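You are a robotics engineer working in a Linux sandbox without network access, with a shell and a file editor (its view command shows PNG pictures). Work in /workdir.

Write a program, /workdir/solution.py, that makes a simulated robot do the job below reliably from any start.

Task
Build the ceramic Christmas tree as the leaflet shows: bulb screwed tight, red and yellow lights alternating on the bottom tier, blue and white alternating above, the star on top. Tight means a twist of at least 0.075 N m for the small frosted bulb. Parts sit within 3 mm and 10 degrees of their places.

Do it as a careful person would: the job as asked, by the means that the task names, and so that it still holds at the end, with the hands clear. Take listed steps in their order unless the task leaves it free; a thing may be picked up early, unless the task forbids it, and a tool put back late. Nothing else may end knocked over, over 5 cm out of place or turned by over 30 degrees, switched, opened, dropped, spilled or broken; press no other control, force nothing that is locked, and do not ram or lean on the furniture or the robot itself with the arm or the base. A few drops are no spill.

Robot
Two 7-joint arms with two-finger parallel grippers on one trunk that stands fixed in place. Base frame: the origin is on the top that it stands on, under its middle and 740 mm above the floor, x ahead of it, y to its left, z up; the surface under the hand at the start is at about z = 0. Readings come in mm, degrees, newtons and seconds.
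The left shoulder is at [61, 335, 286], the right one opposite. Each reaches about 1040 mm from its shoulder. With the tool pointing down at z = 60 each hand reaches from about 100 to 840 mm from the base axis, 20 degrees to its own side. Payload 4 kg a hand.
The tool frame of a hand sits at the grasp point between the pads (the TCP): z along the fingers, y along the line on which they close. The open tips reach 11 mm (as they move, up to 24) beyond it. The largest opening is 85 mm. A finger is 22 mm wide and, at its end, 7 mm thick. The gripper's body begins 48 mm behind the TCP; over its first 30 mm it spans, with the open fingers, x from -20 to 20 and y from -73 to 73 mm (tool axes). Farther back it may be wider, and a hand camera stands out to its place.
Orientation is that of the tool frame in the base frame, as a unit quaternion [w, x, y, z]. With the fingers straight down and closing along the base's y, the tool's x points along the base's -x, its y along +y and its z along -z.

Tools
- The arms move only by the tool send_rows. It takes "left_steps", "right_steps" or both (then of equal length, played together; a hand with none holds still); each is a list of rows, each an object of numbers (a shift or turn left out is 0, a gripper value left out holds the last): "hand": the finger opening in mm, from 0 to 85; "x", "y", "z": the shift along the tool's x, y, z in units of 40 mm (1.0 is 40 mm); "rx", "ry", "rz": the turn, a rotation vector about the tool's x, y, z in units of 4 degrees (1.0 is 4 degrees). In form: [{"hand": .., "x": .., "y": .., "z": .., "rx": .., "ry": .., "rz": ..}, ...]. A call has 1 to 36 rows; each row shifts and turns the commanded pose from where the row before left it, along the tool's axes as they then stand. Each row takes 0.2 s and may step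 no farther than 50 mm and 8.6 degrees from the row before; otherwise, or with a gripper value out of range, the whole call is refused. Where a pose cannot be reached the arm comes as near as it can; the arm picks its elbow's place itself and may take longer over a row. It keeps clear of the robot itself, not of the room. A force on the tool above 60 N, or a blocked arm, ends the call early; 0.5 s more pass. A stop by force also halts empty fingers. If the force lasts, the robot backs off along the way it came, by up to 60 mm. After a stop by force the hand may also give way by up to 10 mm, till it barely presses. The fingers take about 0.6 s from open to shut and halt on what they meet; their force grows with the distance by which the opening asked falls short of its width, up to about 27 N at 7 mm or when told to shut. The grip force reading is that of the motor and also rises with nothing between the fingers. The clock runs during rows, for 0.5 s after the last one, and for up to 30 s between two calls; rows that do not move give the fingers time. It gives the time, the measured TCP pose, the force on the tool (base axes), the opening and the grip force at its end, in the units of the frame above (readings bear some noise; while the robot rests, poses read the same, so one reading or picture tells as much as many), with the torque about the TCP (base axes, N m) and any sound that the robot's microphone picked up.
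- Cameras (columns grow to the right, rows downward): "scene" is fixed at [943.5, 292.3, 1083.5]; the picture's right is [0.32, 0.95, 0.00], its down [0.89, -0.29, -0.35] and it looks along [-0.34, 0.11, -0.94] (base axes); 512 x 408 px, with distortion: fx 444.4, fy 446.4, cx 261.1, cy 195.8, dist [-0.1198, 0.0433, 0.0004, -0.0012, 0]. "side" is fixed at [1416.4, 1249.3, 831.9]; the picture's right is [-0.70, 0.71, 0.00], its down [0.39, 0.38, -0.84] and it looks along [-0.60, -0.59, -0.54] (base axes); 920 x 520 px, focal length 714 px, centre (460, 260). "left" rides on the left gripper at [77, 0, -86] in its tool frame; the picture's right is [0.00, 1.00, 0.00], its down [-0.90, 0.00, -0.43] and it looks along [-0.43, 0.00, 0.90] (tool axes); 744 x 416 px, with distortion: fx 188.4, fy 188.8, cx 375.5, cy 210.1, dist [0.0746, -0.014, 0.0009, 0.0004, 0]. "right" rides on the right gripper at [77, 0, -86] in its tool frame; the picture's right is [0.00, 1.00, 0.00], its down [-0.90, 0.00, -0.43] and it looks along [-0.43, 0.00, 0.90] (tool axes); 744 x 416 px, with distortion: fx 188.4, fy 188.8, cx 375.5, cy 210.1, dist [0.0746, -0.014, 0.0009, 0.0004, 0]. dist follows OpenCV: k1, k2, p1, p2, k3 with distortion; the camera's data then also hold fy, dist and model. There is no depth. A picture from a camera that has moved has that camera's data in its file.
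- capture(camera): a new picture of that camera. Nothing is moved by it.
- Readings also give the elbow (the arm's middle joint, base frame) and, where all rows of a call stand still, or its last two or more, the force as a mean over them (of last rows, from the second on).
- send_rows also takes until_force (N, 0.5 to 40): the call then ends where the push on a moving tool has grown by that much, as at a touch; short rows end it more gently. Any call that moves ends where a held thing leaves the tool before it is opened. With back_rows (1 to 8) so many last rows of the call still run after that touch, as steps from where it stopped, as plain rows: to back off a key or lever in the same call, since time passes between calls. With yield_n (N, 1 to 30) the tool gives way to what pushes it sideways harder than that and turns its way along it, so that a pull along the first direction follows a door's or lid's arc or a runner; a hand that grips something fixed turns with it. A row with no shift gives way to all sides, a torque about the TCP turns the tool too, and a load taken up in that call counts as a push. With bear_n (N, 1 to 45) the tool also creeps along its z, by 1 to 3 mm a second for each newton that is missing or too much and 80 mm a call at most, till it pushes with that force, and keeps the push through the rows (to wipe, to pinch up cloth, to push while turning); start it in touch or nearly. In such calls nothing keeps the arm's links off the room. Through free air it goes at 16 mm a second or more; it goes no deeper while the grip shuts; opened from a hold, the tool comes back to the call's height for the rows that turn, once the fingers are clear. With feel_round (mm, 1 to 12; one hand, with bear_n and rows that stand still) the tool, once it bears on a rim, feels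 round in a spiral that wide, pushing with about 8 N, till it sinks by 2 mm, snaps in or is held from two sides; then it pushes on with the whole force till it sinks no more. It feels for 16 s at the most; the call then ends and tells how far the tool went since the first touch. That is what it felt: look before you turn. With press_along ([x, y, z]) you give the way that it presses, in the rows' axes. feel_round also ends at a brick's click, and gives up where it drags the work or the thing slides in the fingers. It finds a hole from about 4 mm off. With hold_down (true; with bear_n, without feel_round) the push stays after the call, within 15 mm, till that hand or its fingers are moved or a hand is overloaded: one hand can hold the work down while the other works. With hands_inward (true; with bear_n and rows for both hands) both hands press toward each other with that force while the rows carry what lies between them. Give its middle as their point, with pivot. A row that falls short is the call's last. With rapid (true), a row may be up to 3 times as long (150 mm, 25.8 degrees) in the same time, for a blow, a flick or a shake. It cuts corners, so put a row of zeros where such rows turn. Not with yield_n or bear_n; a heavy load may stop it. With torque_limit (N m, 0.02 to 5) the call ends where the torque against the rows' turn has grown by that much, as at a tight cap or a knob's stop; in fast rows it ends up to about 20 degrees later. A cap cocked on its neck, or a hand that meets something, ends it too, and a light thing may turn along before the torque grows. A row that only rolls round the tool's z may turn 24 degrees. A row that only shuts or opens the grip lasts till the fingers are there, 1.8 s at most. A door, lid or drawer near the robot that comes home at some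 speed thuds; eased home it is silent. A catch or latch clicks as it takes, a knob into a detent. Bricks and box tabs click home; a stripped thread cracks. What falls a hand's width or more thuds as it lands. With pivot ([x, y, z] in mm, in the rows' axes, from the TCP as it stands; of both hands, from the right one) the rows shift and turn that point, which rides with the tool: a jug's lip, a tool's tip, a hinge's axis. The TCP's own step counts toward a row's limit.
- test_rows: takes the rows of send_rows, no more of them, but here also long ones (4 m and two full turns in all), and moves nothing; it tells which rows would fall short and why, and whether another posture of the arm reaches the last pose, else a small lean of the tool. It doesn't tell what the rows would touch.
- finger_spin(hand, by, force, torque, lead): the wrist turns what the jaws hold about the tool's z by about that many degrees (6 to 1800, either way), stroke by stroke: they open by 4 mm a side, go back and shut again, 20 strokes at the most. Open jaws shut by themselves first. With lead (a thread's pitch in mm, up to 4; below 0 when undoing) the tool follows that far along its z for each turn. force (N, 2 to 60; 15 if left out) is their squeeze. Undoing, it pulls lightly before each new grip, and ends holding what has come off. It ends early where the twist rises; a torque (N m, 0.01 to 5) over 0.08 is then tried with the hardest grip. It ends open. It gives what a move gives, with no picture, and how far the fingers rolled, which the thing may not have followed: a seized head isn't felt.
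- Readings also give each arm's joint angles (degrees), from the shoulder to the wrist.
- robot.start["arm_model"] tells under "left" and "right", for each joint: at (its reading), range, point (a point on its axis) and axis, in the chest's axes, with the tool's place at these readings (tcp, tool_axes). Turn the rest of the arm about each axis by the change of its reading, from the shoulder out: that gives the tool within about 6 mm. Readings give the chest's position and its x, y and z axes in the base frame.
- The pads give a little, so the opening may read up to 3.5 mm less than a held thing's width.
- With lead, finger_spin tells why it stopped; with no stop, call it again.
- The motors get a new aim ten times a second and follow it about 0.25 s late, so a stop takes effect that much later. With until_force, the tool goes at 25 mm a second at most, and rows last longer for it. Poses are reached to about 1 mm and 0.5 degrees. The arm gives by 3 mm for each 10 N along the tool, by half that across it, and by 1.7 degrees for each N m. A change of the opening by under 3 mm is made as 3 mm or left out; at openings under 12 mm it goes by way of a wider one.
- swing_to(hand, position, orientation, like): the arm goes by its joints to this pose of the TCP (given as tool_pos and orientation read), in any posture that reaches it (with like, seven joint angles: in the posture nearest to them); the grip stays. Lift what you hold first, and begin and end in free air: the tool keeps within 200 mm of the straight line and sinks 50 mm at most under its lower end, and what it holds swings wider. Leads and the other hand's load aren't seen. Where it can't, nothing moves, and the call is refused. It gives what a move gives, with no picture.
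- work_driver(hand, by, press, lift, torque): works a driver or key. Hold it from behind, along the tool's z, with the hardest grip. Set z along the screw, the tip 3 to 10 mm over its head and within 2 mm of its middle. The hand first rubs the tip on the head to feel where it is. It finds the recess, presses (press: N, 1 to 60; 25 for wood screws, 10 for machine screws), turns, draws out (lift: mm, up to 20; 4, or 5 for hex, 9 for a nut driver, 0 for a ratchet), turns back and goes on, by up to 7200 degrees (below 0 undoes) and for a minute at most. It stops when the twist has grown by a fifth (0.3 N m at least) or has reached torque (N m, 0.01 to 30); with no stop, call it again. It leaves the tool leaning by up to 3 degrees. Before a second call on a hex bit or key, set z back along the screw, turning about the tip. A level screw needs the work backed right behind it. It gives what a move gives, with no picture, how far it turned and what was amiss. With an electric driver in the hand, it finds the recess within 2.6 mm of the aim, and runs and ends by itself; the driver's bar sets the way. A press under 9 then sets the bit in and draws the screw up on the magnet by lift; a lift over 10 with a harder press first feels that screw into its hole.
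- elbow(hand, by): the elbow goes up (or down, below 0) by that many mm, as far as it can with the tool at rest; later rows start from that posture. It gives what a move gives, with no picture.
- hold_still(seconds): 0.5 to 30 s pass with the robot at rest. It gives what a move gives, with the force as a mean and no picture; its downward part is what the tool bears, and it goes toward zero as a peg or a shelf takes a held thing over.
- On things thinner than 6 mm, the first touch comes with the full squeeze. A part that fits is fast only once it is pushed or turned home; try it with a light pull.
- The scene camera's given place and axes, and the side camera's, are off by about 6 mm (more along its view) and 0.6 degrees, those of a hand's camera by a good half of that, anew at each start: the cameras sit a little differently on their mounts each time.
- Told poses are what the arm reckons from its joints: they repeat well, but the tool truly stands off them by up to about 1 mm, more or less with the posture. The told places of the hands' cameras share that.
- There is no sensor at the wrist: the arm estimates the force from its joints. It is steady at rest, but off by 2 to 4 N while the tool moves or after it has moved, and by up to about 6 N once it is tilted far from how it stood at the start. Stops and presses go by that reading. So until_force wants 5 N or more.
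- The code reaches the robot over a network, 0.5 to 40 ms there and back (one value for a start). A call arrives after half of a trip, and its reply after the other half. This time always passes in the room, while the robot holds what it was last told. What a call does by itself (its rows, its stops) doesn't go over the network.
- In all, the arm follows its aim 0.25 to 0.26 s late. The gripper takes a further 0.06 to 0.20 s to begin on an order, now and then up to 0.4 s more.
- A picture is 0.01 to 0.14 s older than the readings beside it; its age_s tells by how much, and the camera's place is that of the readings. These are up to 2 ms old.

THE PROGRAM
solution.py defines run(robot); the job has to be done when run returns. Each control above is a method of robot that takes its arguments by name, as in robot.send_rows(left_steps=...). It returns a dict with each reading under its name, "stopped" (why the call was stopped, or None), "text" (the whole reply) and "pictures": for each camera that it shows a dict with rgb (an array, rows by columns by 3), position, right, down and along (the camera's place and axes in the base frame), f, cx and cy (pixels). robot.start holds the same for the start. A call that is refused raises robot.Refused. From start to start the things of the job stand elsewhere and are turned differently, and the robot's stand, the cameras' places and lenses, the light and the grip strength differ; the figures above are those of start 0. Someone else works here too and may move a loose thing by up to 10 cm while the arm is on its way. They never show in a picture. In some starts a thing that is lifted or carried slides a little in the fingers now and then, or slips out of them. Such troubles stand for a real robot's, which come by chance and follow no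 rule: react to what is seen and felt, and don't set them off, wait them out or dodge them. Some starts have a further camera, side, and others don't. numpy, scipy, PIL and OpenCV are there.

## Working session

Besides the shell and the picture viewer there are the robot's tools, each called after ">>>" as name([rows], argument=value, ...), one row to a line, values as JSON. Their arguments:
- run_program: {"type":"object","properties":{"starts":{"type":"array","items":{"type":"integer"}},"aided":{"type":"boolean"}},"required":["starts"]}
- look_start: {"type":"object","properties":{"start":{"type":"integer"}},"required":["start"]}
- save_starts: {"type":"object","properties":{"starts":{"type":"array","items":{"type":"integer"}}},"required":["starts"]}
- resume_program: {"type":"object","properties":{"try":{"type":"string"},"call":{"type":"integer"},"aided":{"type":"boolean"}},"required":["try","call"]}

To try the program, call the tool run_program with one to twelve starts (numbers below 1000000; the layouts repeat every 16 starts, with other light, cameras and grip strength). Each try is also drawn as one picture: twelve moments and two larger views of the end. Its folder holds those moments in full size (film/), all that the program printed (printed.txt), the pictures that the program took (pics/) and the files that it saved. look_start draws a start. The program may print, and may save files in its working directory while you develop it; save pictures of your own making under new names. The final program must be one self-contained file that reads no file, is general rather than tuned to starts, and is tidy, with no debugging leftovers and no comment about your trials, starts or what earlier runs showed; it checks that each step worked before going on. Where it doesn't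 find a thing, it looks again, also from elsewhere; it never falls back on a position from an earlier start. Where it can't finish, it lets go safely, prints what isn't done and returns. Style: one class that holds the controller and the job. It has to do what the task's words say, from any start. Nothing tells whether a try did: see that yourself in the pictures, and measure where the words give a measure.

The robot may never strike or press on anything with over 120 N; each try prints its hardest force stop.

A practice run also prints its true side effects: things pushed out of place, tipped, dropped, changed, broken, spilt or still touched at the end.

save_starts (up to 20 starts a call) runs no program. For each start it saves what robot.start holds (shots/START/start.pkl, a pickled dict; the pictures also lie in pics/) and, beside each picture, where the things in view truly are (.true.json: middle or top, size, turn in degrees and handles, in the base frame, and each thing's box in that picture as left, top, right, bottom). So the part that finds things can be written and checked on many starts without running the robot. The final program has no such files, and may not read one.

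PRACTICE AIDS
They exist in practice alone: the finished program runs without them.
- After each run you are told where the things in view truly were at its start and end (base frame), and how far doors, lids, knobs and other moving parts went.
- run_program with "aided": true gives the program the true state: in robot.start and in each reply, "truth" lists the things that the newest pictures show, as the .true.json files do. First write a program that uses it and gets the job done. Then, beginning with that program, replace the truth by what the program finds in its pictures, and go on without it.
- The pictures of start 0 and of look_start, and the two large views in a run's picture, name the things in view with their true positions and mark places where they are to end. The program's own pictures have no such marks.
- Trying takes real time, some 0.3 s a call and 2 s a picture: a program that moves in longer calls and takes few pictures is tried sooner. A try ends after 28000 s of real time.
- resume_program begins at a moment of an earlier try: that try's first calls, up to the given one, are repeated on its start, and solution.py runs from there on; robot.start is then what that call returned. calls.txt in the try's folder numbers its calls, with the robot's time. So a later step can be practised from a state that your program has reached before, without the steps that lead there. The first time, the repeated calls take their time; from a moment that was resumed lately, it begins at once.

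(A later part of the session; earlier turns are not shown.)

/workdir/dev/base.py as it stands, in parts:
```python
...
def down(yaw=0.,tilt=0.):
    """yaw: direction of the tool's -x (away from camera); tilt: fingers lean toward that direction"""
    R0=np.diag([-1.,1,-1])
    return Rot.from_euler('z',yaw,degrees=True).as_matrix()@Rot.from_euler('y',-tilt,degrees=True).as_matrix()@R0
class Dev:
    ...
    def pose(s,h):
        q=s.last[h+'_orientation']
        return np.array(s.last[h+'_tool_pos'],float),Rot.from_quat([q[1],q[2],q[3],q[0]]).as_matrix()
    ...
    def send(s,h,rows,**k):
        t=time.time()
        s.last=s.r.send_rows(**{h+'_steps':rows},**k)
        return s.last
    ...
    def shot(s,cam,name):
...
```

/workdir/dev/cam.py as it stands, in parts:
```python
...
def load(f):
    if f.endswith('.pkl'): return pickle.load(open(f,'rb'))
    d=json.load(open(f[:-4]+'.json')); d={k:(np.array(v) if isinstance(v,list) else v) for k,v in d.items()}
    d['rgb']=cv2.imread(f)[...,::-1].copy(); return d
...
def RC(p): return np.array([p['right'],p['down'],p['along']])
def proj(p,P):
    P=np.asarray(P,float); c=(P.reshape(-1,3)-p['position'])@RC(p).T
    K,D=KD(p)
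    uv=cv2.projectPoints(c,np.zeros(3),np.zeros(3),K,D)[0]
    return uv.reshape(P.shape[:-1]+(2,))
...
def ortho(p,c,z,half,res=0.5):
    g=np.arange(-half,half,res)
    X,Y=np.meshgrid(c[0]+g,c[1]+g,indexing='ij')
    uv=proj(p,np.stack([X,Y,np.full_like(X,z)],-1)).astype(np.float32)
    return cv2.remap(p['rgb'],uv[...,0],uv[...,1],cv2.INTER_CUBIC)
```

View /workdir/v/a.png

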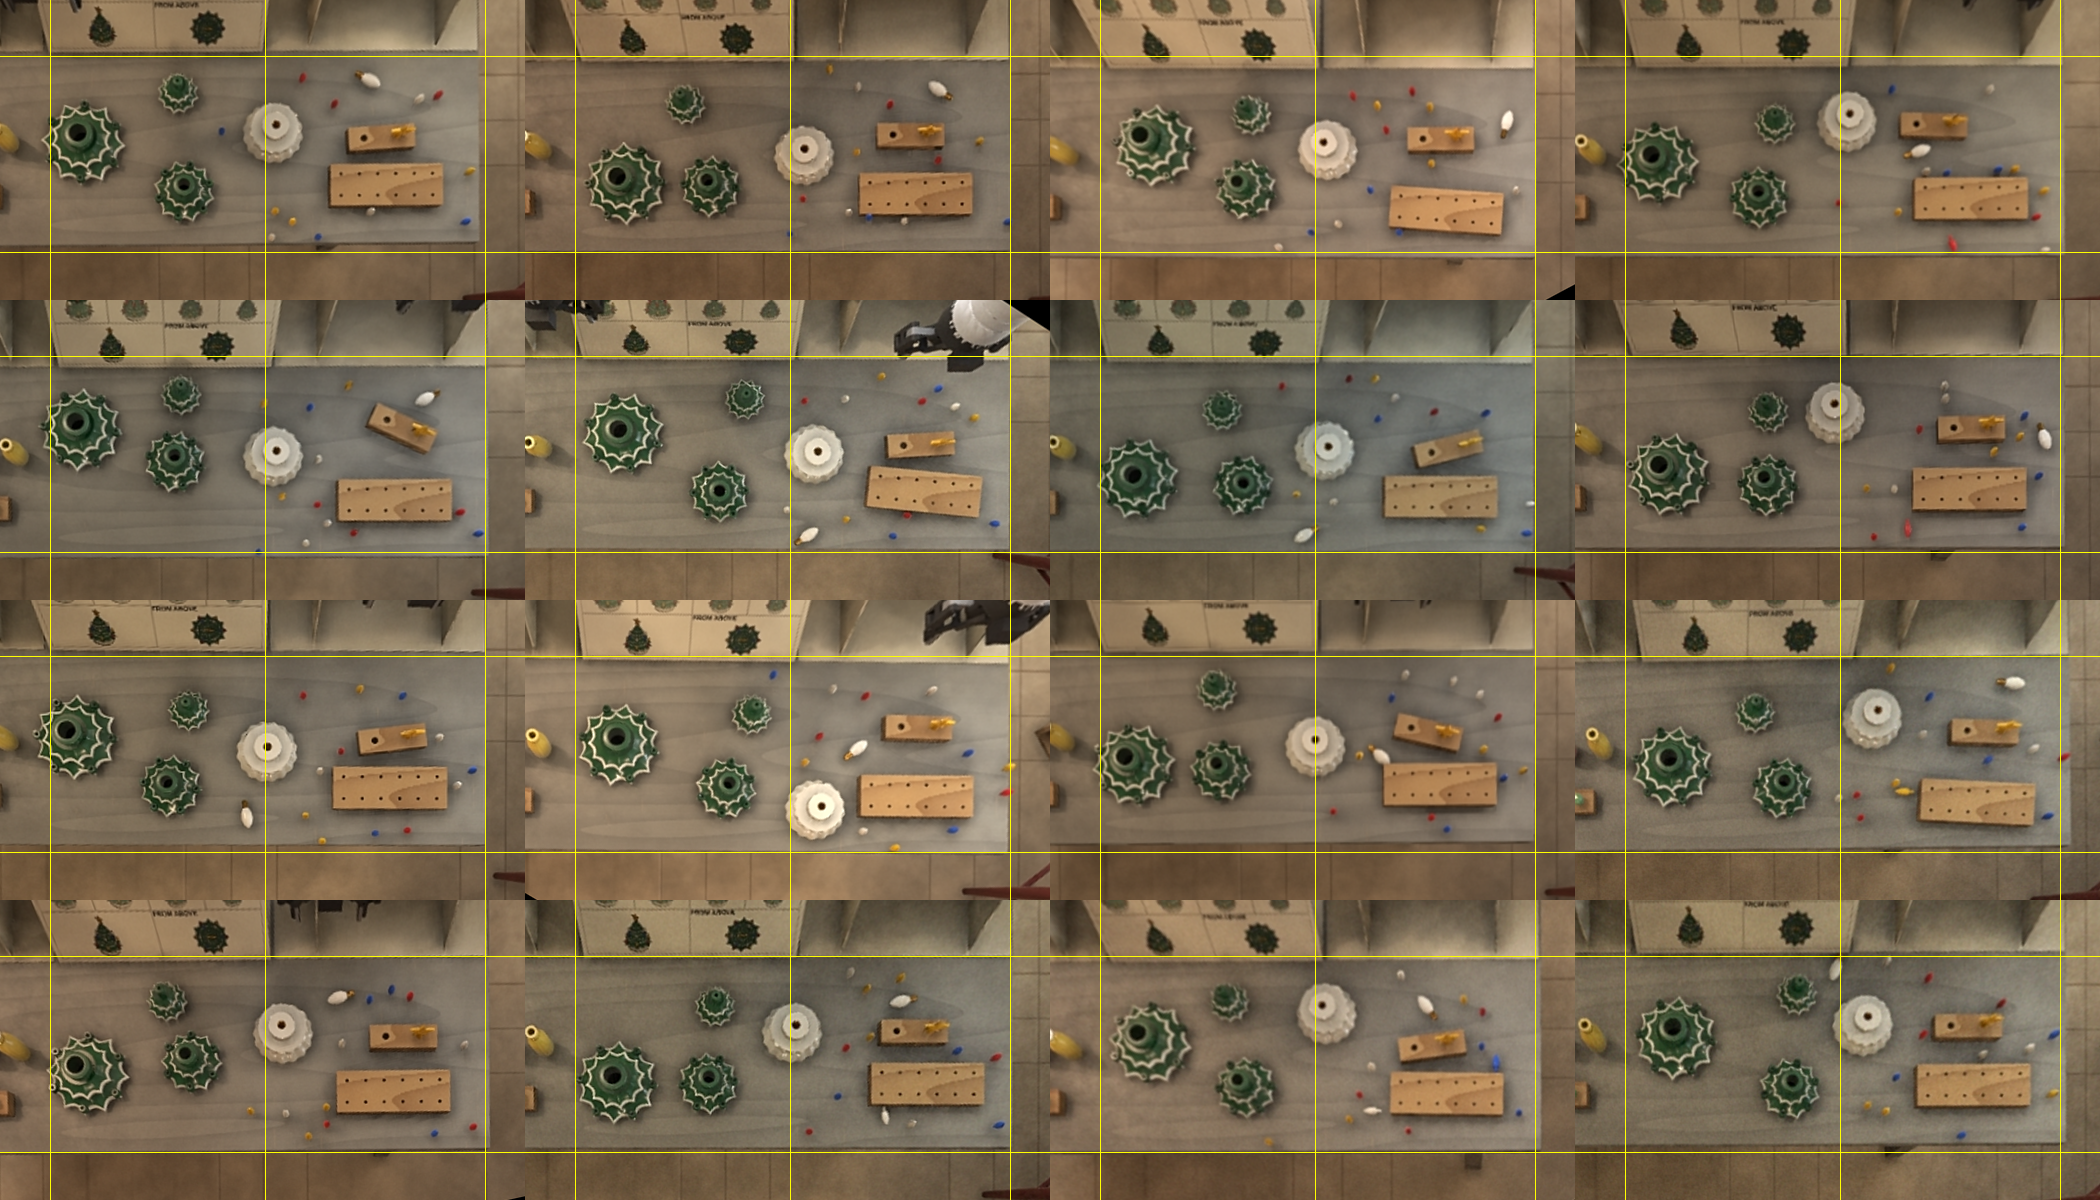

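```bash
cd /workdir && cat >> dev/base.py <<'EOF'
    # ---- kinematics
    def fk(s,h,q):
        m=s.r.start['arm_model'][h]
        R=np.eye(3);t=np.array(s.r.start['chest position'],float);pts=[];axs=[]
        for a,p,d in zip(np.array(m['axis']),np.array(m['point']),np.radians(np.array(q)-m['at'])):
            pts.append(R@p+t);axs.append(R@a)
            Q=Rot.from_rotvec(a*d).as_matrix(); t=t+R@(p-Q@p); R=R@Q
        return R@np.array(m['tcp'])+t,R@np.array(m['tool_axes']).T,np.array(pts),np.array(axs)
    def twist_rows(s,h,p,R,step=45,turn=8):
        p0,R0=s.pose(h); p=np.array(p,float)
        c=np.cross(R0[:,2],R[:,2]); sw=c/max(np.linalg.norm(c),1e-9)*np.arctan2(np.linalg.norm(c),R0[:,2]@R[:,2])
        M=(Rot.from_rotvec(sw).as_matrix()@R0).T@R
        tw=np.degrees(np.arctan2(M[1,0],M[0,0]))
        sh=np.array([61,335 if h=='left' else -335])
        az=lambda p,R:np.degrees(np.arctan2(*((p-309*R[:,2])[:2]-sh)[::-1]))
        j7=s.last[h+'_joint angles'][6]*(1 if h=='left' else -1)
        tw=min((tw-360,tw,tw+360),key=lambda t:abs(j7+t+az(p,R)-az(p0,R0)))
        n=int(max(1,np.ceil(np.linalg.norm(p-p0)/step),np.ceil((abs(tw)+np.degrees(np.linalg.norm(sw)))/turn)))
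        Rs=[Rot.from_rotvec(sw*i/n).as_matrix()@R0@Rot.from_euler('z',tw*i/n,degrees=True).as_matrix() for i in range(n+1)]
        out=[]
        for i in range(n):
            d=Rs[i].T@(p-p0)/n/40;t=np.degrees(Rot.from_matrix(Rs[i].T@Rs[i+1]).as_rotvec())/4
            out.append(dict(x=float(d[0]),y=float(d[1]),z=float(d[2]),rx=float(t[0]),ry=float(t[1]),rz=float(t[2])))
        return out
    def go(s,h,p,R,w=None,step=45,turn=8,**k):
        rows=s.twist_rows(h,p,R,step,turn)
        if w is not None: rows[0]['hand']=w
        while rows:
            s.send(h,rows[:36],**k); rows=rows[36:]
            if s.last['stopped']: break
        q,Q=s.pose(h)
        print('go',h,np.round(p,1),'err',np.round(q-p,1),round(np.degrees(Rot.from_matrix(Q.T@R).magnitude()),2),'F',s.last[h+'_ft_force'],'w',s.last[h+'_gripper_width'],'j',s.last[h+'_joint angles'],'elb',s.last[h+'_elbow'][2],s.last['stopped'],'t',s.last['t'])
    def view(s,h,target,yaw,tilt,dist,name,off=20):
        """camera at dist from the target, target seen `off` degrees from the tool's z"""
        R=down(yaw,tilt); a=np.radians(off)
        p=np.array(target,float)-R@(np.array([77,0,-86])+dist*np.array([-np.sin(a),0,np.cos(a)]))
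        s.go(h,p,R); s.send(h,[{}]); s.shot(h,name)
EOF
cat > dev/e2.py <<'EOF'
def run(robot):
    d=Dev(robot)
    d.go('right',[400,-250,330],down(0))
    d.go('left',[600,600,250],down(0))
    k=0
    for yaw,tilt,dist in[(10,0,170),(-30,0,170),(-70,0,170),(-110,0,170),(-150,-10,170),(-190,-10,170),(-230,0,170),(-270,0,170),(-270,25,200),(-180,10,240),(-90,25,200),(0,25,200)]:
        d.view('left',[570,640,20],yaw,tilt,dist,f'cal{k}');k+=1
    d.go('left',[560,500,220],down(-90))
    d.go('left',[520,300,200],down(-180,45))
    n=np.array([.856,0,.517]);up=np.array([-.517,0,.856])
    for k,(y,u) in enumerate([(320,50),(110,50),(160,130),(370,130),(370,215),(160,215)]):
        T=np.array([362,y,0])+up*u
        R=down(-180,50)
        p=T+n*135-R@np.array([77,0,-86])
        p[2]=max(p[2],100)
        d.go('left',p,R);d.shot('left',f'leaf{k}')
    d.go('left',[520,300,200],down(-180,0))
    for nm,c in(('large',[551,87,30]),('med',[648,283,30]),('top',[455,273,30]),('base',[532,460,30])):
        for k,(yaw,tilt,dist) in enumerate([(-180,0,150),(-90,0,150),(-90,35,190),(-20,0,150)]):
            d.view('left',c,yaw,tilt,dist,f'{nm}{k}',off=10)
        p,R=d.pose('left'); d.go('left',p+[0,0,60],R)
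        d.go('left',p+[0,0,60],down(-180))
EOF
cat dev/base.py dev/e2.py > solution.py
```

```text
(no output)
```

>>> run_program(starts=[0], aided=true)

```text
start 0: the program ran to its end; ended at 137 s after 109 calls; force stops 0; side effects: none; picture: runs/004_start0/film.png
truly, at the start (base frame, mm): white tree base middle [532.0, 460.0, 23.0], turned 81.0 degrees; large tree tier middle [551.0, 87.0, 31.0], turned 116.0 degrees; red peg light middle [431.0, 517.0, 18.0], turned -16.0 degrees; yellow peg light middle [615.0, 845.0, 18.0], turned -97.0 degrees; red peg light middle [482.0, 579.0, 18.0], turned -79.0 degrees; yellow peg light middle [711.0, 495.0, 18.0], turned 82.0 degrees; red peg light middle [466.0, 783.0, 18.0], turned 57.0 degrees; yellow peg light middle [690.0, 461.0, 18.0], turned 4.0 degrees; medium tree tier middle [648.0, 283.0, 29.0], turned 106.0 degrees; blue peg light middle [534.0, 358.0, 18.0], turned 169.0 degrees; white peg light middle [473.0, 746.0, 18.0], turned 178.0 degrees; blue peg light middle [713.0, 837.0, 18.0], turned -55.0 degrees; white peg light middle [692.0, 649.0, 18.0], turned 158.0 degrees; blue peg light middle [741.0, 545.0, 18.0], turned -157.0 degrees; white peg light middle [741.0, 454.0, 18.0], turned -99.0 degrees; pointed tree top middle [455.0, 273.0, 31.0], turned 47.0 degrees
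truly, at the end (base frame, mm): white tree base middle [532.0, 460.0, 23.0], turned 81.0 degrees; large tree tier middle [551.0, 87.0, 31.0], turned 116.0 degrees; red peg light middle [431.0, 517.0, 18.0], turned -16.0 degrees; yellow peg light middle [615.0, 845.0, 18.0], turned -97.0 degrees; red peg light middle [482.0, 579.0, 18.0], turned -79.0 degrees; yellow peg light middle [711.0, 495.0, 18.0], turned 82.0 degrees; red peg light middle [466.0, 783.0, 18.0], turned 57.0 degrees; yellow peg light middle [690.0, 461.0, 18.0], turned 4.0 degrees; medium tree tier middle [648.0, 283.0, 29.0], turned 106.0 degrees; blue peg light middle [534.0, 358.0, 18.0], turned 169.0 degrees; white peg light middle [473.0, 746.0, 18.0], turned 178.0 degrees; blue peg light middle [713.0, 837.0, 18.0], turned -55.0 degrees; white peg light middle [692.0, 649.0, 18.0], turned 158.0 degrees; blue peg light middle [741.0, 545.0, 18.0], turned -157.0 degrees; white peg light middle [741.0, 454.0, 18.0], turned -99.0 degrees; pointed tree top middle [455.0, 273.0, 31.0], turned 47.0 degrees
[ 0.7 -0.5 -1. ] 0.23 F [0.1, 4.2, -0.7] w 85.2 j [17.4, 50.7, 16.5, 69.6, -14.4, 61.7, -90.0] elb 551.1 None t 84.4
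go left [648.  304.9 138.1] err [-0.5 -0.5  0.6] 0.12 F [2.1, 0.3, 1.1] w 85.2 j [-15.0, 52.0, -0.9, 67.1, -34.6, 73.9, -61.7] elb 545.1 None t 86.6
go left [695.9 265.6  91.7] err [1.1 0.4 0.9] 0.56 F [-0.2, 3.1, -0.8] w 85.2 j [17.9, 58.0, 30.7, 56.9, -27.3, 71.3, -151.5] elb 506.1 None t 90.7
go left [696.8 265.6 152.3] err [ 0.   0.8 -0.1] 0.0 F [-1.4, 2.1, -1.8] w 85.2 j [17.6, 54.6, 31.7, 52.5, -25.9, 78.6, -152.9] elb 527.0 None t 92.4
go left [696.8 265.6 152.3] err [ 0.   0.3 -0.6] 0.26 F [-0.1, 0.3, -2.1] w 85.2 j [5.0, 52.8, -1.6, 51.7, 1.4, 75.4, -6.1] elb 540.0 None t 97.1
go left [404.  273.   91.7] err [-0.8 -0.5  1.3] 0.36 F [1.2, 2.2, 1.0] w 85.2 j [7.5, 25.0, -2.5, 122.4, 2.1, 32.4, -11.6] elb 667.0 None t 99.2
go left [455.  222.   91.7] err [-0.1  0.2  0.2] 0.44 F [0.4, 1.6, 0.3] w 85.2 j [31.4, 31.9, 23.2, 111.3, -18.8, 40.9, -87.1] elb 642.1 None t 102.9
go left [455.  294.9 138.1] err [ 0.6  0.3 -0.6] 0.34 F [0.7, 0.9, 1.1] w 85.2 j [-16.2, 32.7, 5.4, 109.8, -41.9, 59.8, -39.8] elb 639.9 None t 105.2
go left [502.9 255.6  91.7] err [ 0.1  0.9 -0.4] 0.49 F [0.0, 2.3, -1.3] w 85.2 j [33.9, 38.0, 37.1, 104.6, -30.1, 47.4, -142.1] elb 615.0 None t 109.3
go left [502.9 256.1 151.7] err [ 0.1 -0.7  0.3] 0.11 F [0.7, 2.3, -1.0] w 85.2 j [36.8, 32.5, 41.0, 100.7, -25.1, 56.0, -146.1] elb 639.1 None t 111.0
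go left [502.9 256.1 151.7] err [ 0.4 -0.6  0. ] 0.26 F [1.1, 2.3, -0.4] w 85.2 j [8.6, 28.8, -1.2, 99.2, 0.8, 52.1, -9.9] elb 655.0 None t 115.7
go left [481.  460.   91.7] err [-0.8  0.2  0.3] 0.11 F [0.1, 0.1, -0.6] w 85.2 j [-17.6, 33.4, -0.4, 105.1, 0.5, 41.5, 16.9] elb 636.9 None t 117.9
go left [532.  409.   91.7] err [-0.3  0.2  0.3] 0.36 F [-0.1, 1.0, 0.6] w 85.2 j [6.1, 38.5, 24.6, 98.0, -20.7, 48.0, -62.5] elb 614.0 None t 122.3
go left [532.  481.9 138.1] err [0.6 0.4 0.5] 0.42 F [1.1, 1.7, 0.2] w 85.2 j [-28.7, 48.5, 11.8, 75.4, -35.5, 83.3, -39.0] elb 564.0 None t 125.4
go left [579.9 442.6  91.7] err [ 0.4 -0.5 -0.5] 0.52 F [-0.2, 0.4, -1.0] w 85.2 j [10.5, 47.1, 40.1, 87.2, -33.9, 57.8, -121.3] elb 568.9 None t 130.4
go left [580.3 442.  151.3] err [-0.1  0.4  0.7] 0.11 F [-0.2, 0.6, -1.9] w 85.2 j [11.7, 42.5, 42.7, 83.6, -30.4, 65.3, -123.9] elb 593.0 None t 132.1
go left [580.3 442.  151.3] err [0.  0.9 0.3] 0.43 F [2.3, 2.2, -0.8] w 85.2 j [-11.4, 38.2, 1.6, 81.5, -1.0, 60.6, 13.3] elb 615.9 None t 136.8
```

```bash
cd /workdir && R=runs/004_start0; python3 - <<'EOF'
import sys; sys.path.insert(0,'dev')
from cam import *
n=np.array([.856,0,.517]);up=np.array([-.517,0,.856])
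ims=[]
for k,(y,u),half in [(0,(320,50),55),(1,(110,50),55),(2,(160,140),55),(3,(370,140),55),(4,(370,230),55),(5,(160,230),55)]:
    p=load(f'runs/004_start0/x_leaf{k}.pkl')
    U,Y=np.meshgrid(u+np.linspace(half,-half,560),y+np.linspace(-half,half,560),indexing='ij')
    P=np.array([362,0,0])+U[...,None]*up+Y[...,None]*[0,1,0]
    uv=proj(p,P).astype(np.float32)
    im=cv2.remap(p['rgb'],uv[...,0],uv[...,1],cv2.INTER_CUBIC)[...,::-1]
    ims.append((255*(im/255.)**.7).astype(np.uint8))
cv2.imwrite('v/a.png',np.vstack([np.hstack(ims[:3]),np.hstack(ims[3:])]))
EOF
```

```text
(no output)
```

View /workdir/v/a.png

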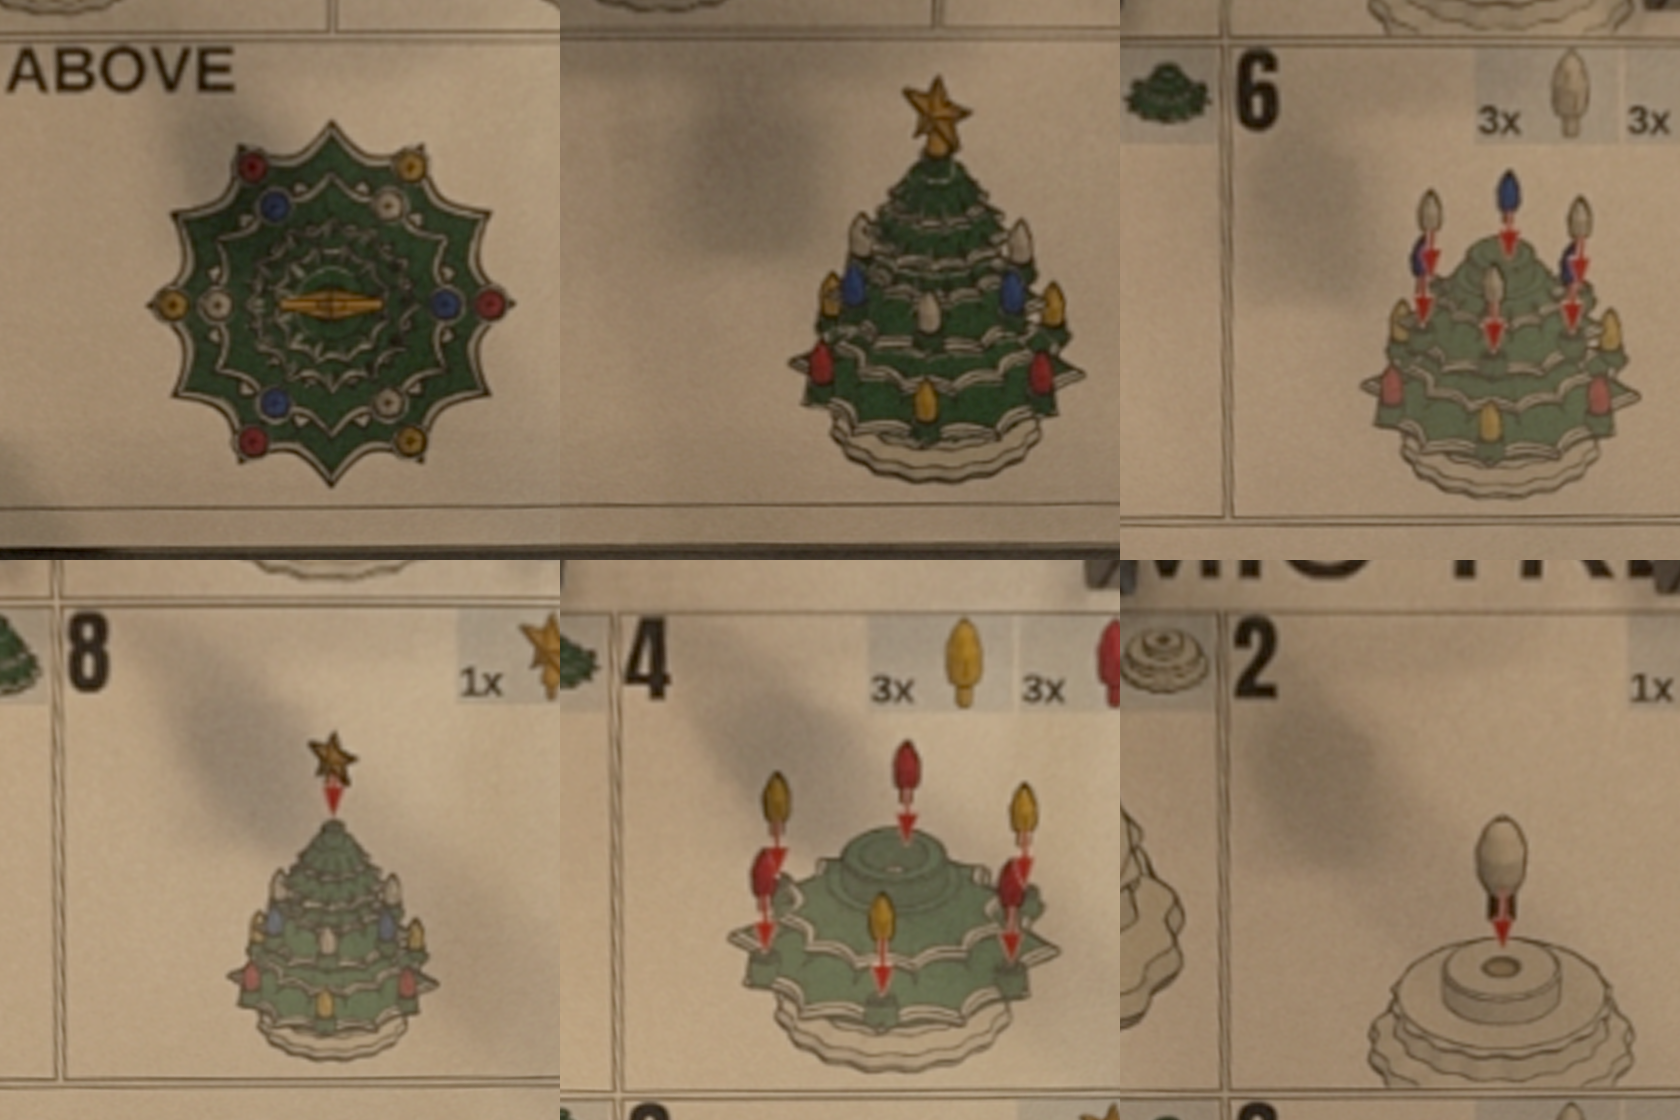

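```bash
cd /workdir && cat >> dev/cam.py <<'EOF'
from scipy.spatial.transform import Rotation as Rot
def fix(p,c):
    """apply mount correction c (t in camera axes mm, rotvec in camera axes deg)"""
    q=dict(p);R=RC(p).T
    q['position']=p['position']+R@c[:3]
    R=R@Rot.from_rotvec(np.radians(c[3:6])).as_matrix()
    q['right'],q['down'],q['along']=R.T
    return q
EOF
python3 - <<'EOF'
import sys; sys.path.insert(0,'dev')
from cam import *
from scipy.optimize import least_squares
P=[load(f'runs/004_start0/x_cal{k}.pkl') for k in range(12)]
ims=[ortho(p,(580,670),20,140,0.7)[...,::-1] for p in P]
cv2.imwrite('v/a.png',np.vstack([np.hstack(ims[i:i+4]) for i in range(0,12,4)]))
for p in P[:12]:
    q=p['left_orientation'];R=Rot.from_quat(q[1:]+q[:1]).as_matrix()
    print((R.T@(p['position']-p['left_tool_pos'])).round(2),(RC(p)@R)[2].round(4),p['age_s'])
EOF
```

```text
[ 76.73  -0.34 -86.48] [-0.4276  0.0016  0.904 ] 0.043
[ 76.79  -0.4  -86.35] [-0.4295 -0.0012  0.9031] 0.047
[ 76.47  -0.31 -86.35] [-0.4291 -0.0012  0.9033] 0.05
[ 76.6    0.26 -86.6 ] [-0.4305 -0.0018  0.9025] 0.021
[ 76.81   0.57 -86.22] [-0.4333 -0.0017  0.9014] 0.035
[ 77.2    0.5  -86.32] [-4.318e-01 -6.000e-04  9.020e-01] 0.039
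[ 77.19   0.47 -86.82] [-4.305e-01  7.000e-04  9.027e-01] 0.042
[ 7.69e+01 -6.00e-02 -8.66e+01] [-0.4305  0.      0.9025] 0.046
[ 76.86  -0.37 -86.41] [-0.4304  0.0014  0.9026] 0.033
[ 77.11   0.39 -86.27] [-0.433  -0.0011  0.9014] 0.038
[ 76.33   0.14 -86.17] [-4.307e-01 -4.000e-04  9.025e-01] 0.032
[ 7.651e+01  3.000e-02 -8.613e+01] [-0.4283 -0.0012  0.9036] 0.026
```

View /workdir/v/a.png

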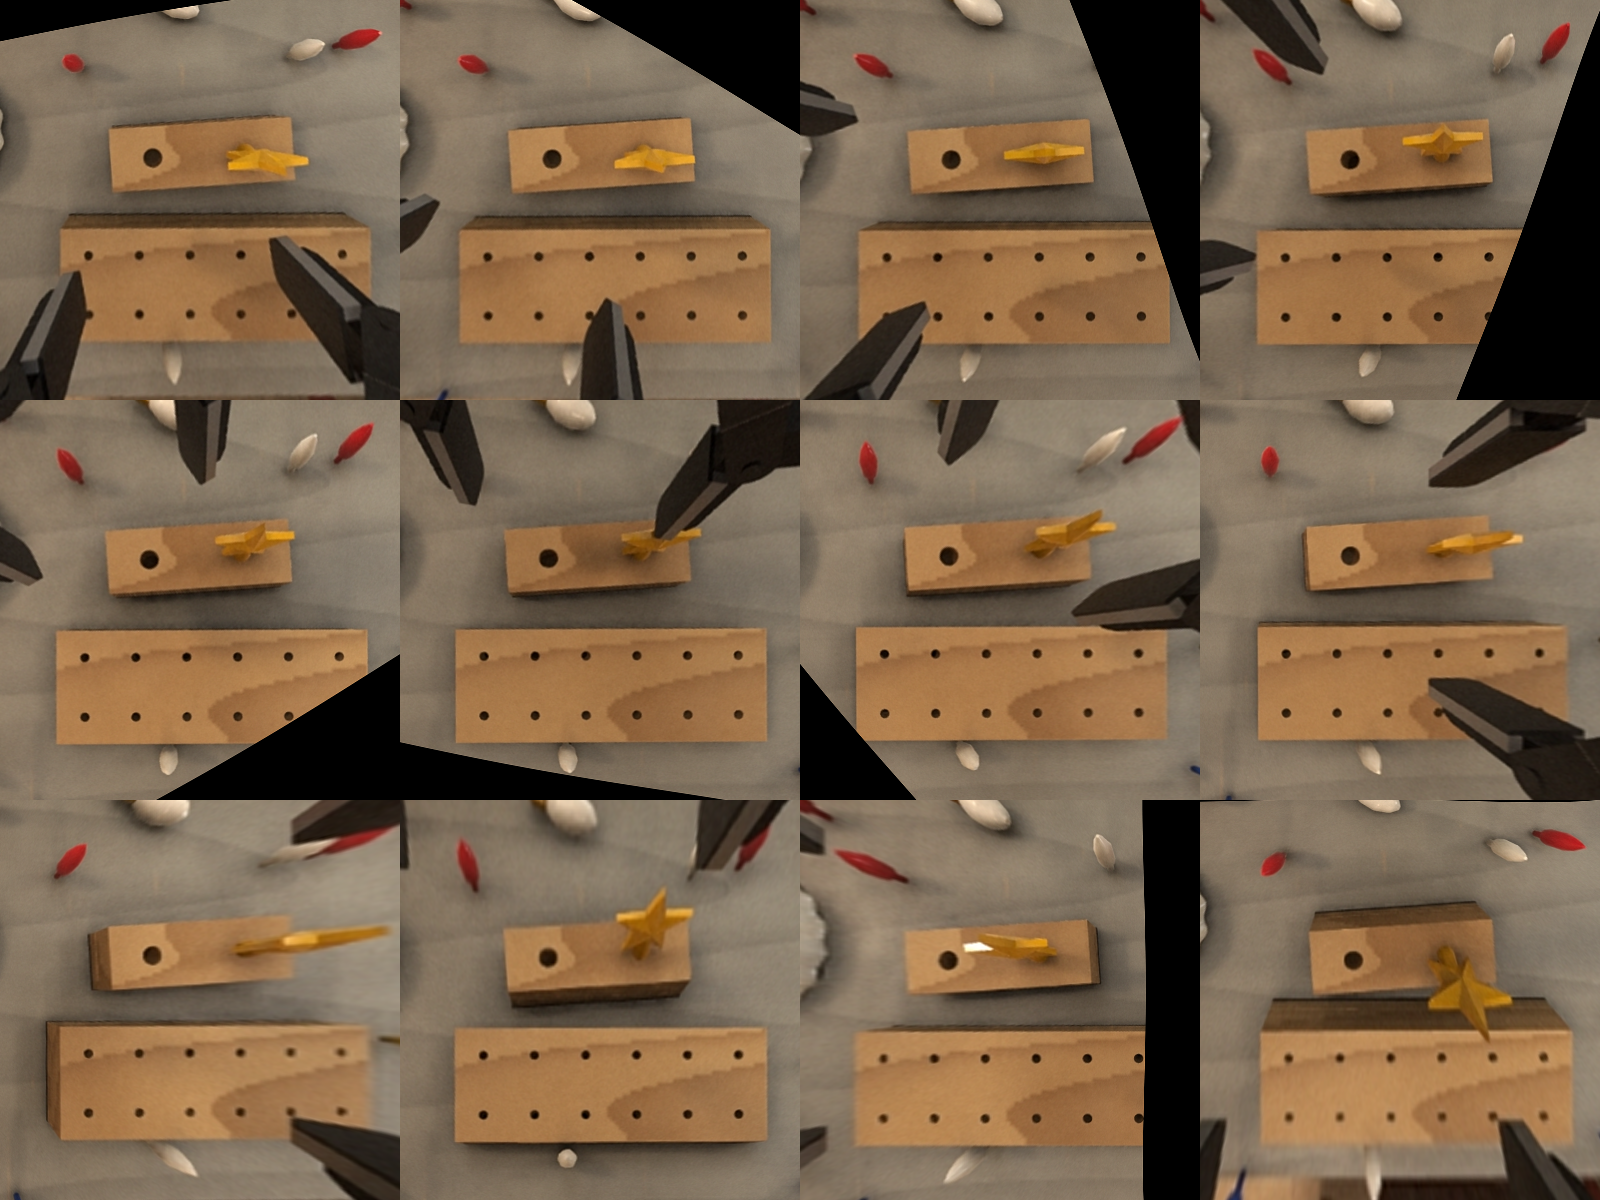

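```bash
cd /workdir && cat > dev/ba1.py <<'EOF'
import sys; sys.path.insert(0,'dev')
from cam import *
from scipy.optimize import least_squares
np.set_printoptions(suppress=True,precision=2,linewidth=200)
P=[load(f'runs/004_start0/x_cal{k}.pkl') for k in range(12)]
G=[(440+.7*r,530+.7*c) for r in(255,314) for c in(86,137,188,239,289,340)]+[(440+.7*157,530+.7*150)]
obs=[]
for k,p in enumerate(P):
    for j,g in enumerate(G):
        h=9 if j<12 else 14
        im=ortho(p,g,20,h,0.25)[...,0].astype(float)
        bg=np.median(np.r_[im[0],im[-1],im[:,0],im[:,-1]]); 
        if min(im[0].min(),im[-1].min(),im[:,0].min(),im[:,-1].min())<.7*bg or bg<100: continue
        w=np.clip((bg*.75-im)/(bg*.25),0,1)
        if w.sum()<100: continue
        a=np.arange(-h,h,.25)
        c=np.array([g[0]+(w.sum(1)@a)/w.sum(),g[1]+(w.sum(0)@a)/w.sum(),20])
        obs.append((k,j,proj(p,c),2*np.sqrt(w.sum()/np.pi)*.25))
print(len(obs),'dia',np.median([o[3] for o in obs if o[1]<12]),np.median([o[3] for o in obs if o[1]==12]))
def res(x,perview):
    X=x[6:6+39].reshape(13,3);r=[]
    Q=[fix(p,x[:6]) for p in P]
    if perview:
        D=x[45:].reshape(12,6)
        for q,d in zip(Q,D):
            q['position']=q['position']+d[:3];R=Rot.from_rotvec(np.radians(d[3:])).as_matrix()
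            for a in('right','down','along'):q[a]=R@q[a]
        r=list((D*[.3,.3,.3,1,1,1]).ravel()*.5)
    return np.r_[np.concatenate([proj(Q[k],X[j])-uv for k,j,uv,_ in obs]),r]
for pv in(0,1):
    x0=np.r_[np.zeros(6),np.c_[G,np.full(13,20)].ravel(),np.zeros(72*pv)]
    s=least_squares(res,x0,args=(pv,))
    print(s.x[:6],np.sqrt(np.mean(s.fun[:2*len(obs)]**2)))
    print(s.x[6:45].reshape(13,3).T)
    if pv: print(s.x[45:].reshape(12,6))
for p in P:
    q=p['left_orientation'];R=Rot.from_quat(q[1:]+q[:1]).as_matrix()
    print((p['position']-p['left_tool_pos']-R@[76.8,0,-86.4]))
EOF
python3 dev/ba1.py
```

```text
133 dia 6.1755783936918744 13.086300737645104
[-1.04  1.27 -6.2  -0.16 -0.15  0.04] 0.2065233431940255
[[619.58 619.52 619.36 619.31 619.27 619.1  661.8  661.76 661.69 661.61 661.57 661.35 549.92]
 [589.03 625.29 661.49 697.69 733.85 770.   589.09 625.33 661.58 697.79 733.92 770.04 635.01]
 [ 23.52  23.46  23.42  23.44  23.43  23.41  23.44  23.47  23.46  23.44  23.55  23.5   23.2 ]]
[-0.81  1.43 -6.37 -0.2  -0.25  0.27] 0.04319452874402379
[[619.19 619.27 619.26 619.35 619.45 619.53 661.3  661.37 661.44 661.54 661.53 661.61 549.86]
 [589.   625.17 661.26 697.36 733.42 769.48 588.89 625.01 661.14 697.23 733.36 769.39 635.17]
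 [ 24.18  24.18  24.17  24.2   24.22  24.26  24.13  24.21  24.24  24.2   24.31  24.33  23.85]]
[[-0.29 -0.04  0.06  0.04  0.   -0.03]
 [-0.09  0.08 -0.2   0.09 -0.04 -0.07]
 [ 0.17  0.27  0.28  0.02  0.04 -0.06]
 [ 0.16 -0.28  0.07  0.1   0.05 -0.03]
 [ 0.14 -0.17  0.01  0.04 -0.   -0.06]
 [-0.01 -0.01 -0.05 -0.03 -0.04 -0.02]
 [ 0.13  0.45 -0.04 -0.08  0.03  0.04]
 [ 0.03  0.21  0.11 -0.05  0.04  0.07]
 [ 0.06 -0.05  0.37  0.06 -0.02  0.01]
 [-0.01 -0.04  0.13  0.05  0.03  0.08]
 [-0.16 -0.24 -0.39 -0.05  0.11  0.04]
 [-0.12 -0.17 -0.34 -0.   -0.11 -0.04]]
[ 0.13 -0.33  0.08]
[-0.19 -0.35 -0.05]
[-0.18 -0.42 -0.05]
[ 0.18 -0.27  0.2 ]
[ 0.32 -0.47 -0.17]
[ 0.31 -0.56 -0.01]
[-0.11 -0.6   0.42]
[ 0.06 -0.1   0.2 ]
[ 0.37 -0.06 -0.02]
[ 0.28 -0.39 -0.18]
[ 0.14 -0.52 -0.01]
[ 0.37  0.04 -0.12]
```

```bash
cd /workdir && cat >> dev/cam.py <<'EOF'
C0=np.array([-0.81,1.43,-6.37,-0.2,-0.25,0.27])
def plane(p,o,u,v,hu,hv,res):
    """picture resampled on the plane through o with axes u (right) and v (up); 10 mm grid ticks"""
    a=np.arange(-hu,hu,res);b=np.arange(hv,-hv,-res)
    P=np.array(o,float)+a[None,:,None]*np.array(u,float)+b[:,None,None]*np.array(v,float)
    uv=proj(p,P).astype(np.float32)
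    im=cv2.remap(p['rgb'],uv[...,0],uv[...,1],cv2.INTER_CUBIC)[...,::-1]
    return (255*(im/255.)**.7).astype(np.uint8)
def grid(im,hu,hv,res,step=10):
    im=im.copy()
    for a in np.arange(-(hu//step)*step,hu,step):
        for b in np.arange(-(hv//step)*step,hv,step):
            cv2.circle(im,(int(round((a+hu)/res)),int(round((hv-b)/res))),2 if a==0 or b==0 else 1,(0,255,255) if a==0 or b==0 else (255,0,255),-1)
    return im
EOF
python3 - <<'EOF'
import sys; sys.path.insert(0,'dev')
from cam import *
rows=[]
for nm,c,z,h in(('large',[551,87],28,90),('med',[648,283],28,70),('top',[455,273],10,50)):
    rows.append(np.hstack([cv2.resize(grid(plane(fix(load(f'runs/004_start0/x_{nm}{k}.pkl'),C0),c+[z],[0,1,0],[-1,0,0],h,h,h/240),h,h,h/240),(480,480)) for k in (0,1,2,3)]))
cv2.imwrite('v/a.png',np.vstack(rows))
EOF
```

```text
(no output)
```

View /workdir/v/a.png

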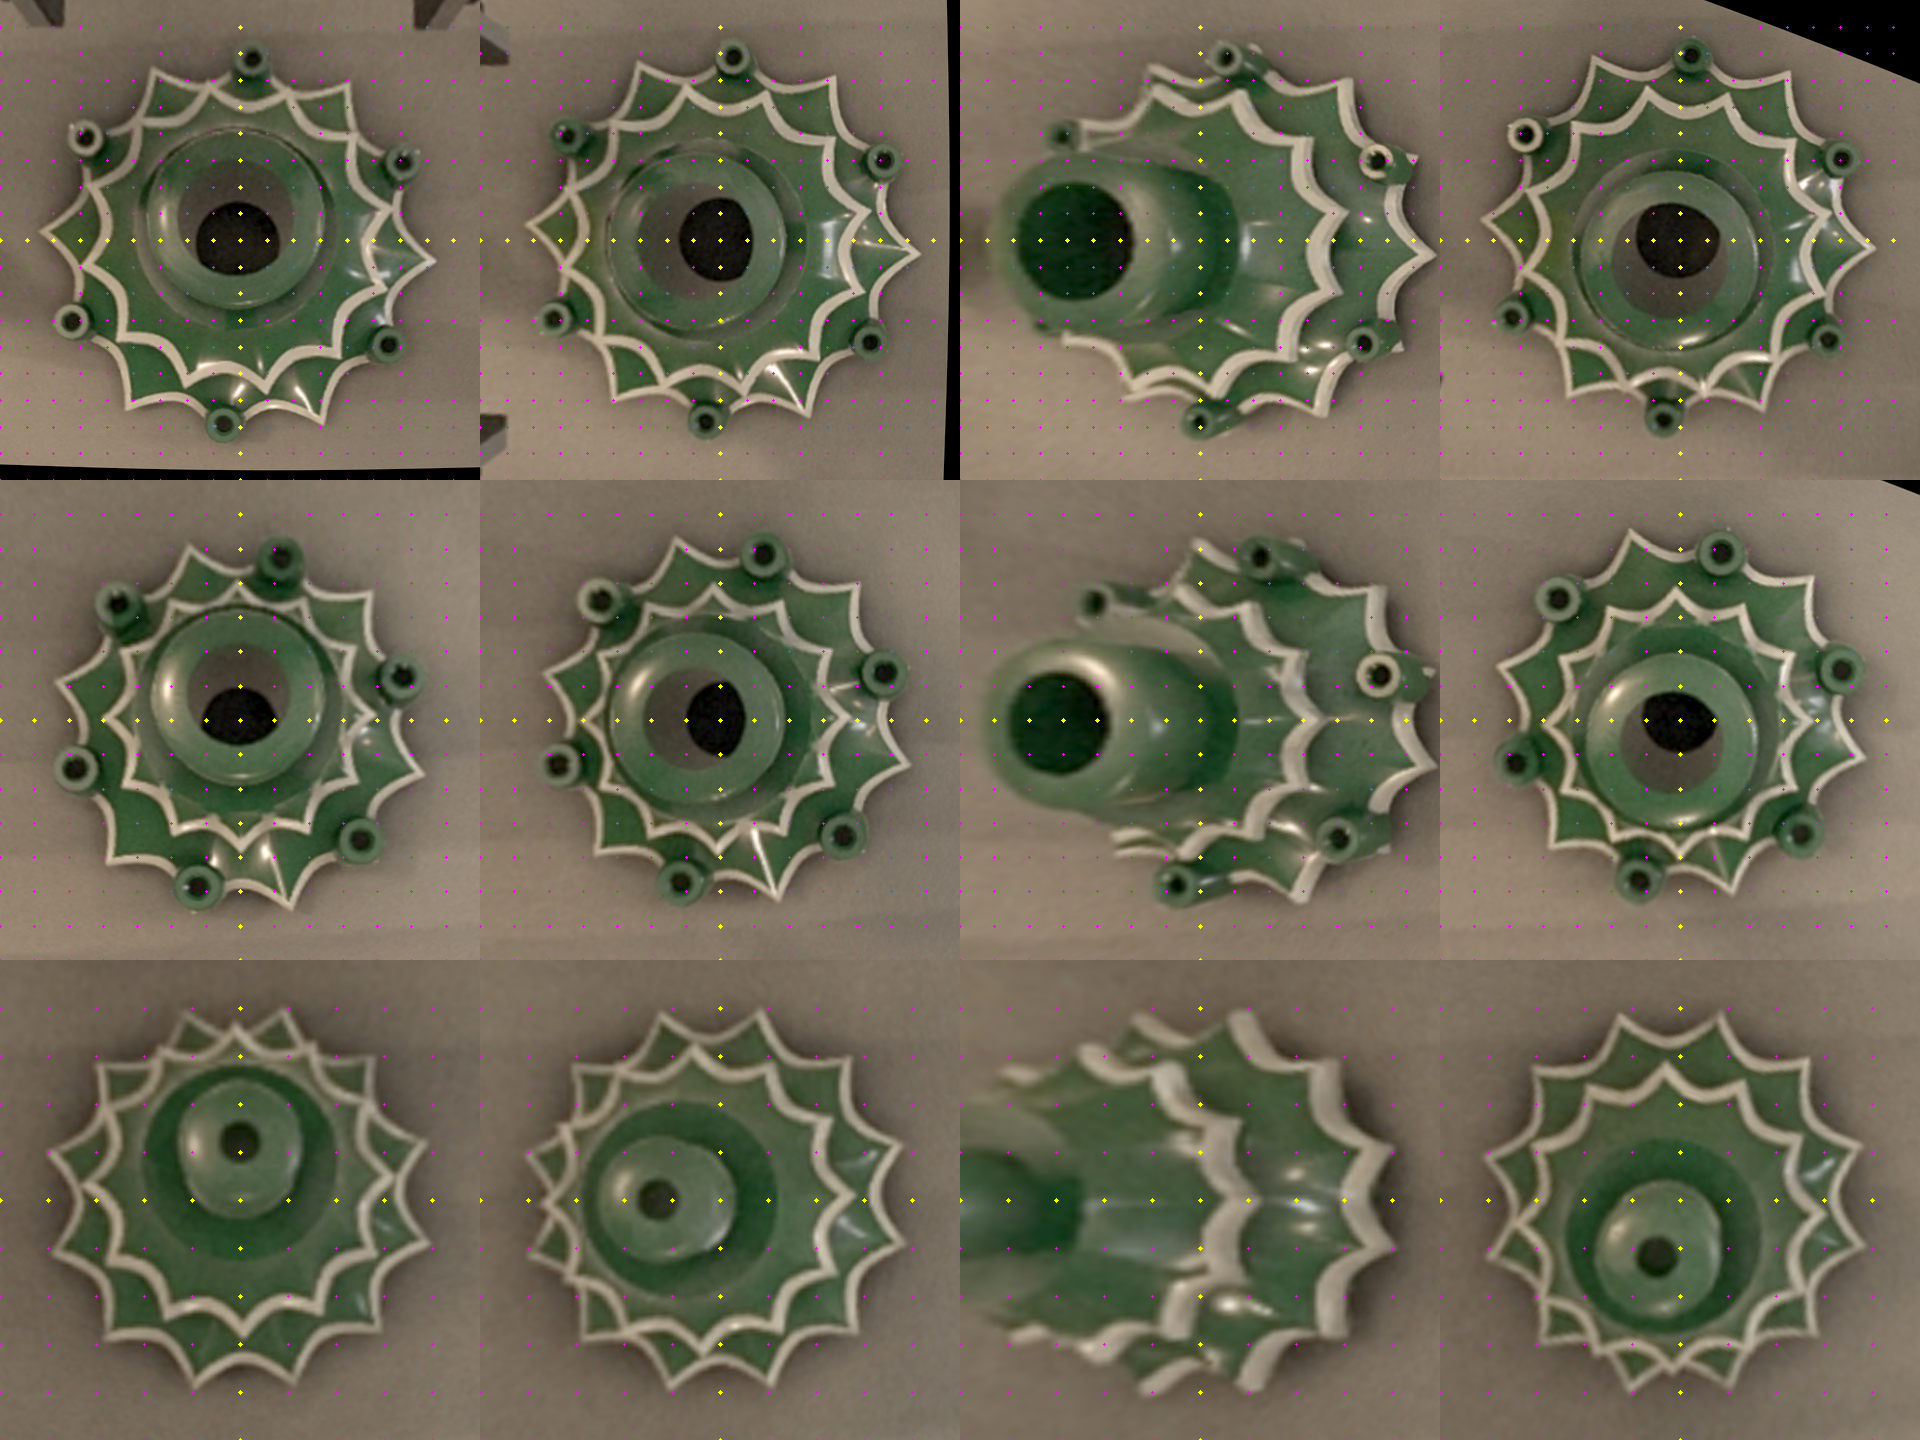

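```bash
cd /workdir && python3 - <<'EOF'
import sys; sys.path.insert(0,'dev')
from cam import *
a=fix(load('runs/003_start0/x_bulb1.pkl'),C0);b=fix(load('runs/003_start0/x_bulb2.pkl'),C0)
im1=grid(plane(a,[420,655,10],[0,1,0],[-1,0,0],40,40,.2),40,40,.2)
im2=grid(plane(b,[420,655,10],[0,1,0],[-1,0,0],40,40,.2),40,40,.2)
s=fix(load('runs/004_start0/x_cal2.pkl'),C0);s2=fix(load('runs/004_start0/x_cal11.pkl'),C0)
im3=grid(plane(s,[547,700,55],[0,1,0],[-1,0,0],40,40,.2),40,40,.2)
im4=grid(plane(s2,[547,700,45],[0,1,0],[0,0,1],40,40,.2),40,40,.2)
cv2.imwrite('v/a.png',np.hstack([im1,im2,im3,im4]))
EOF
```

```text
(no output)
```

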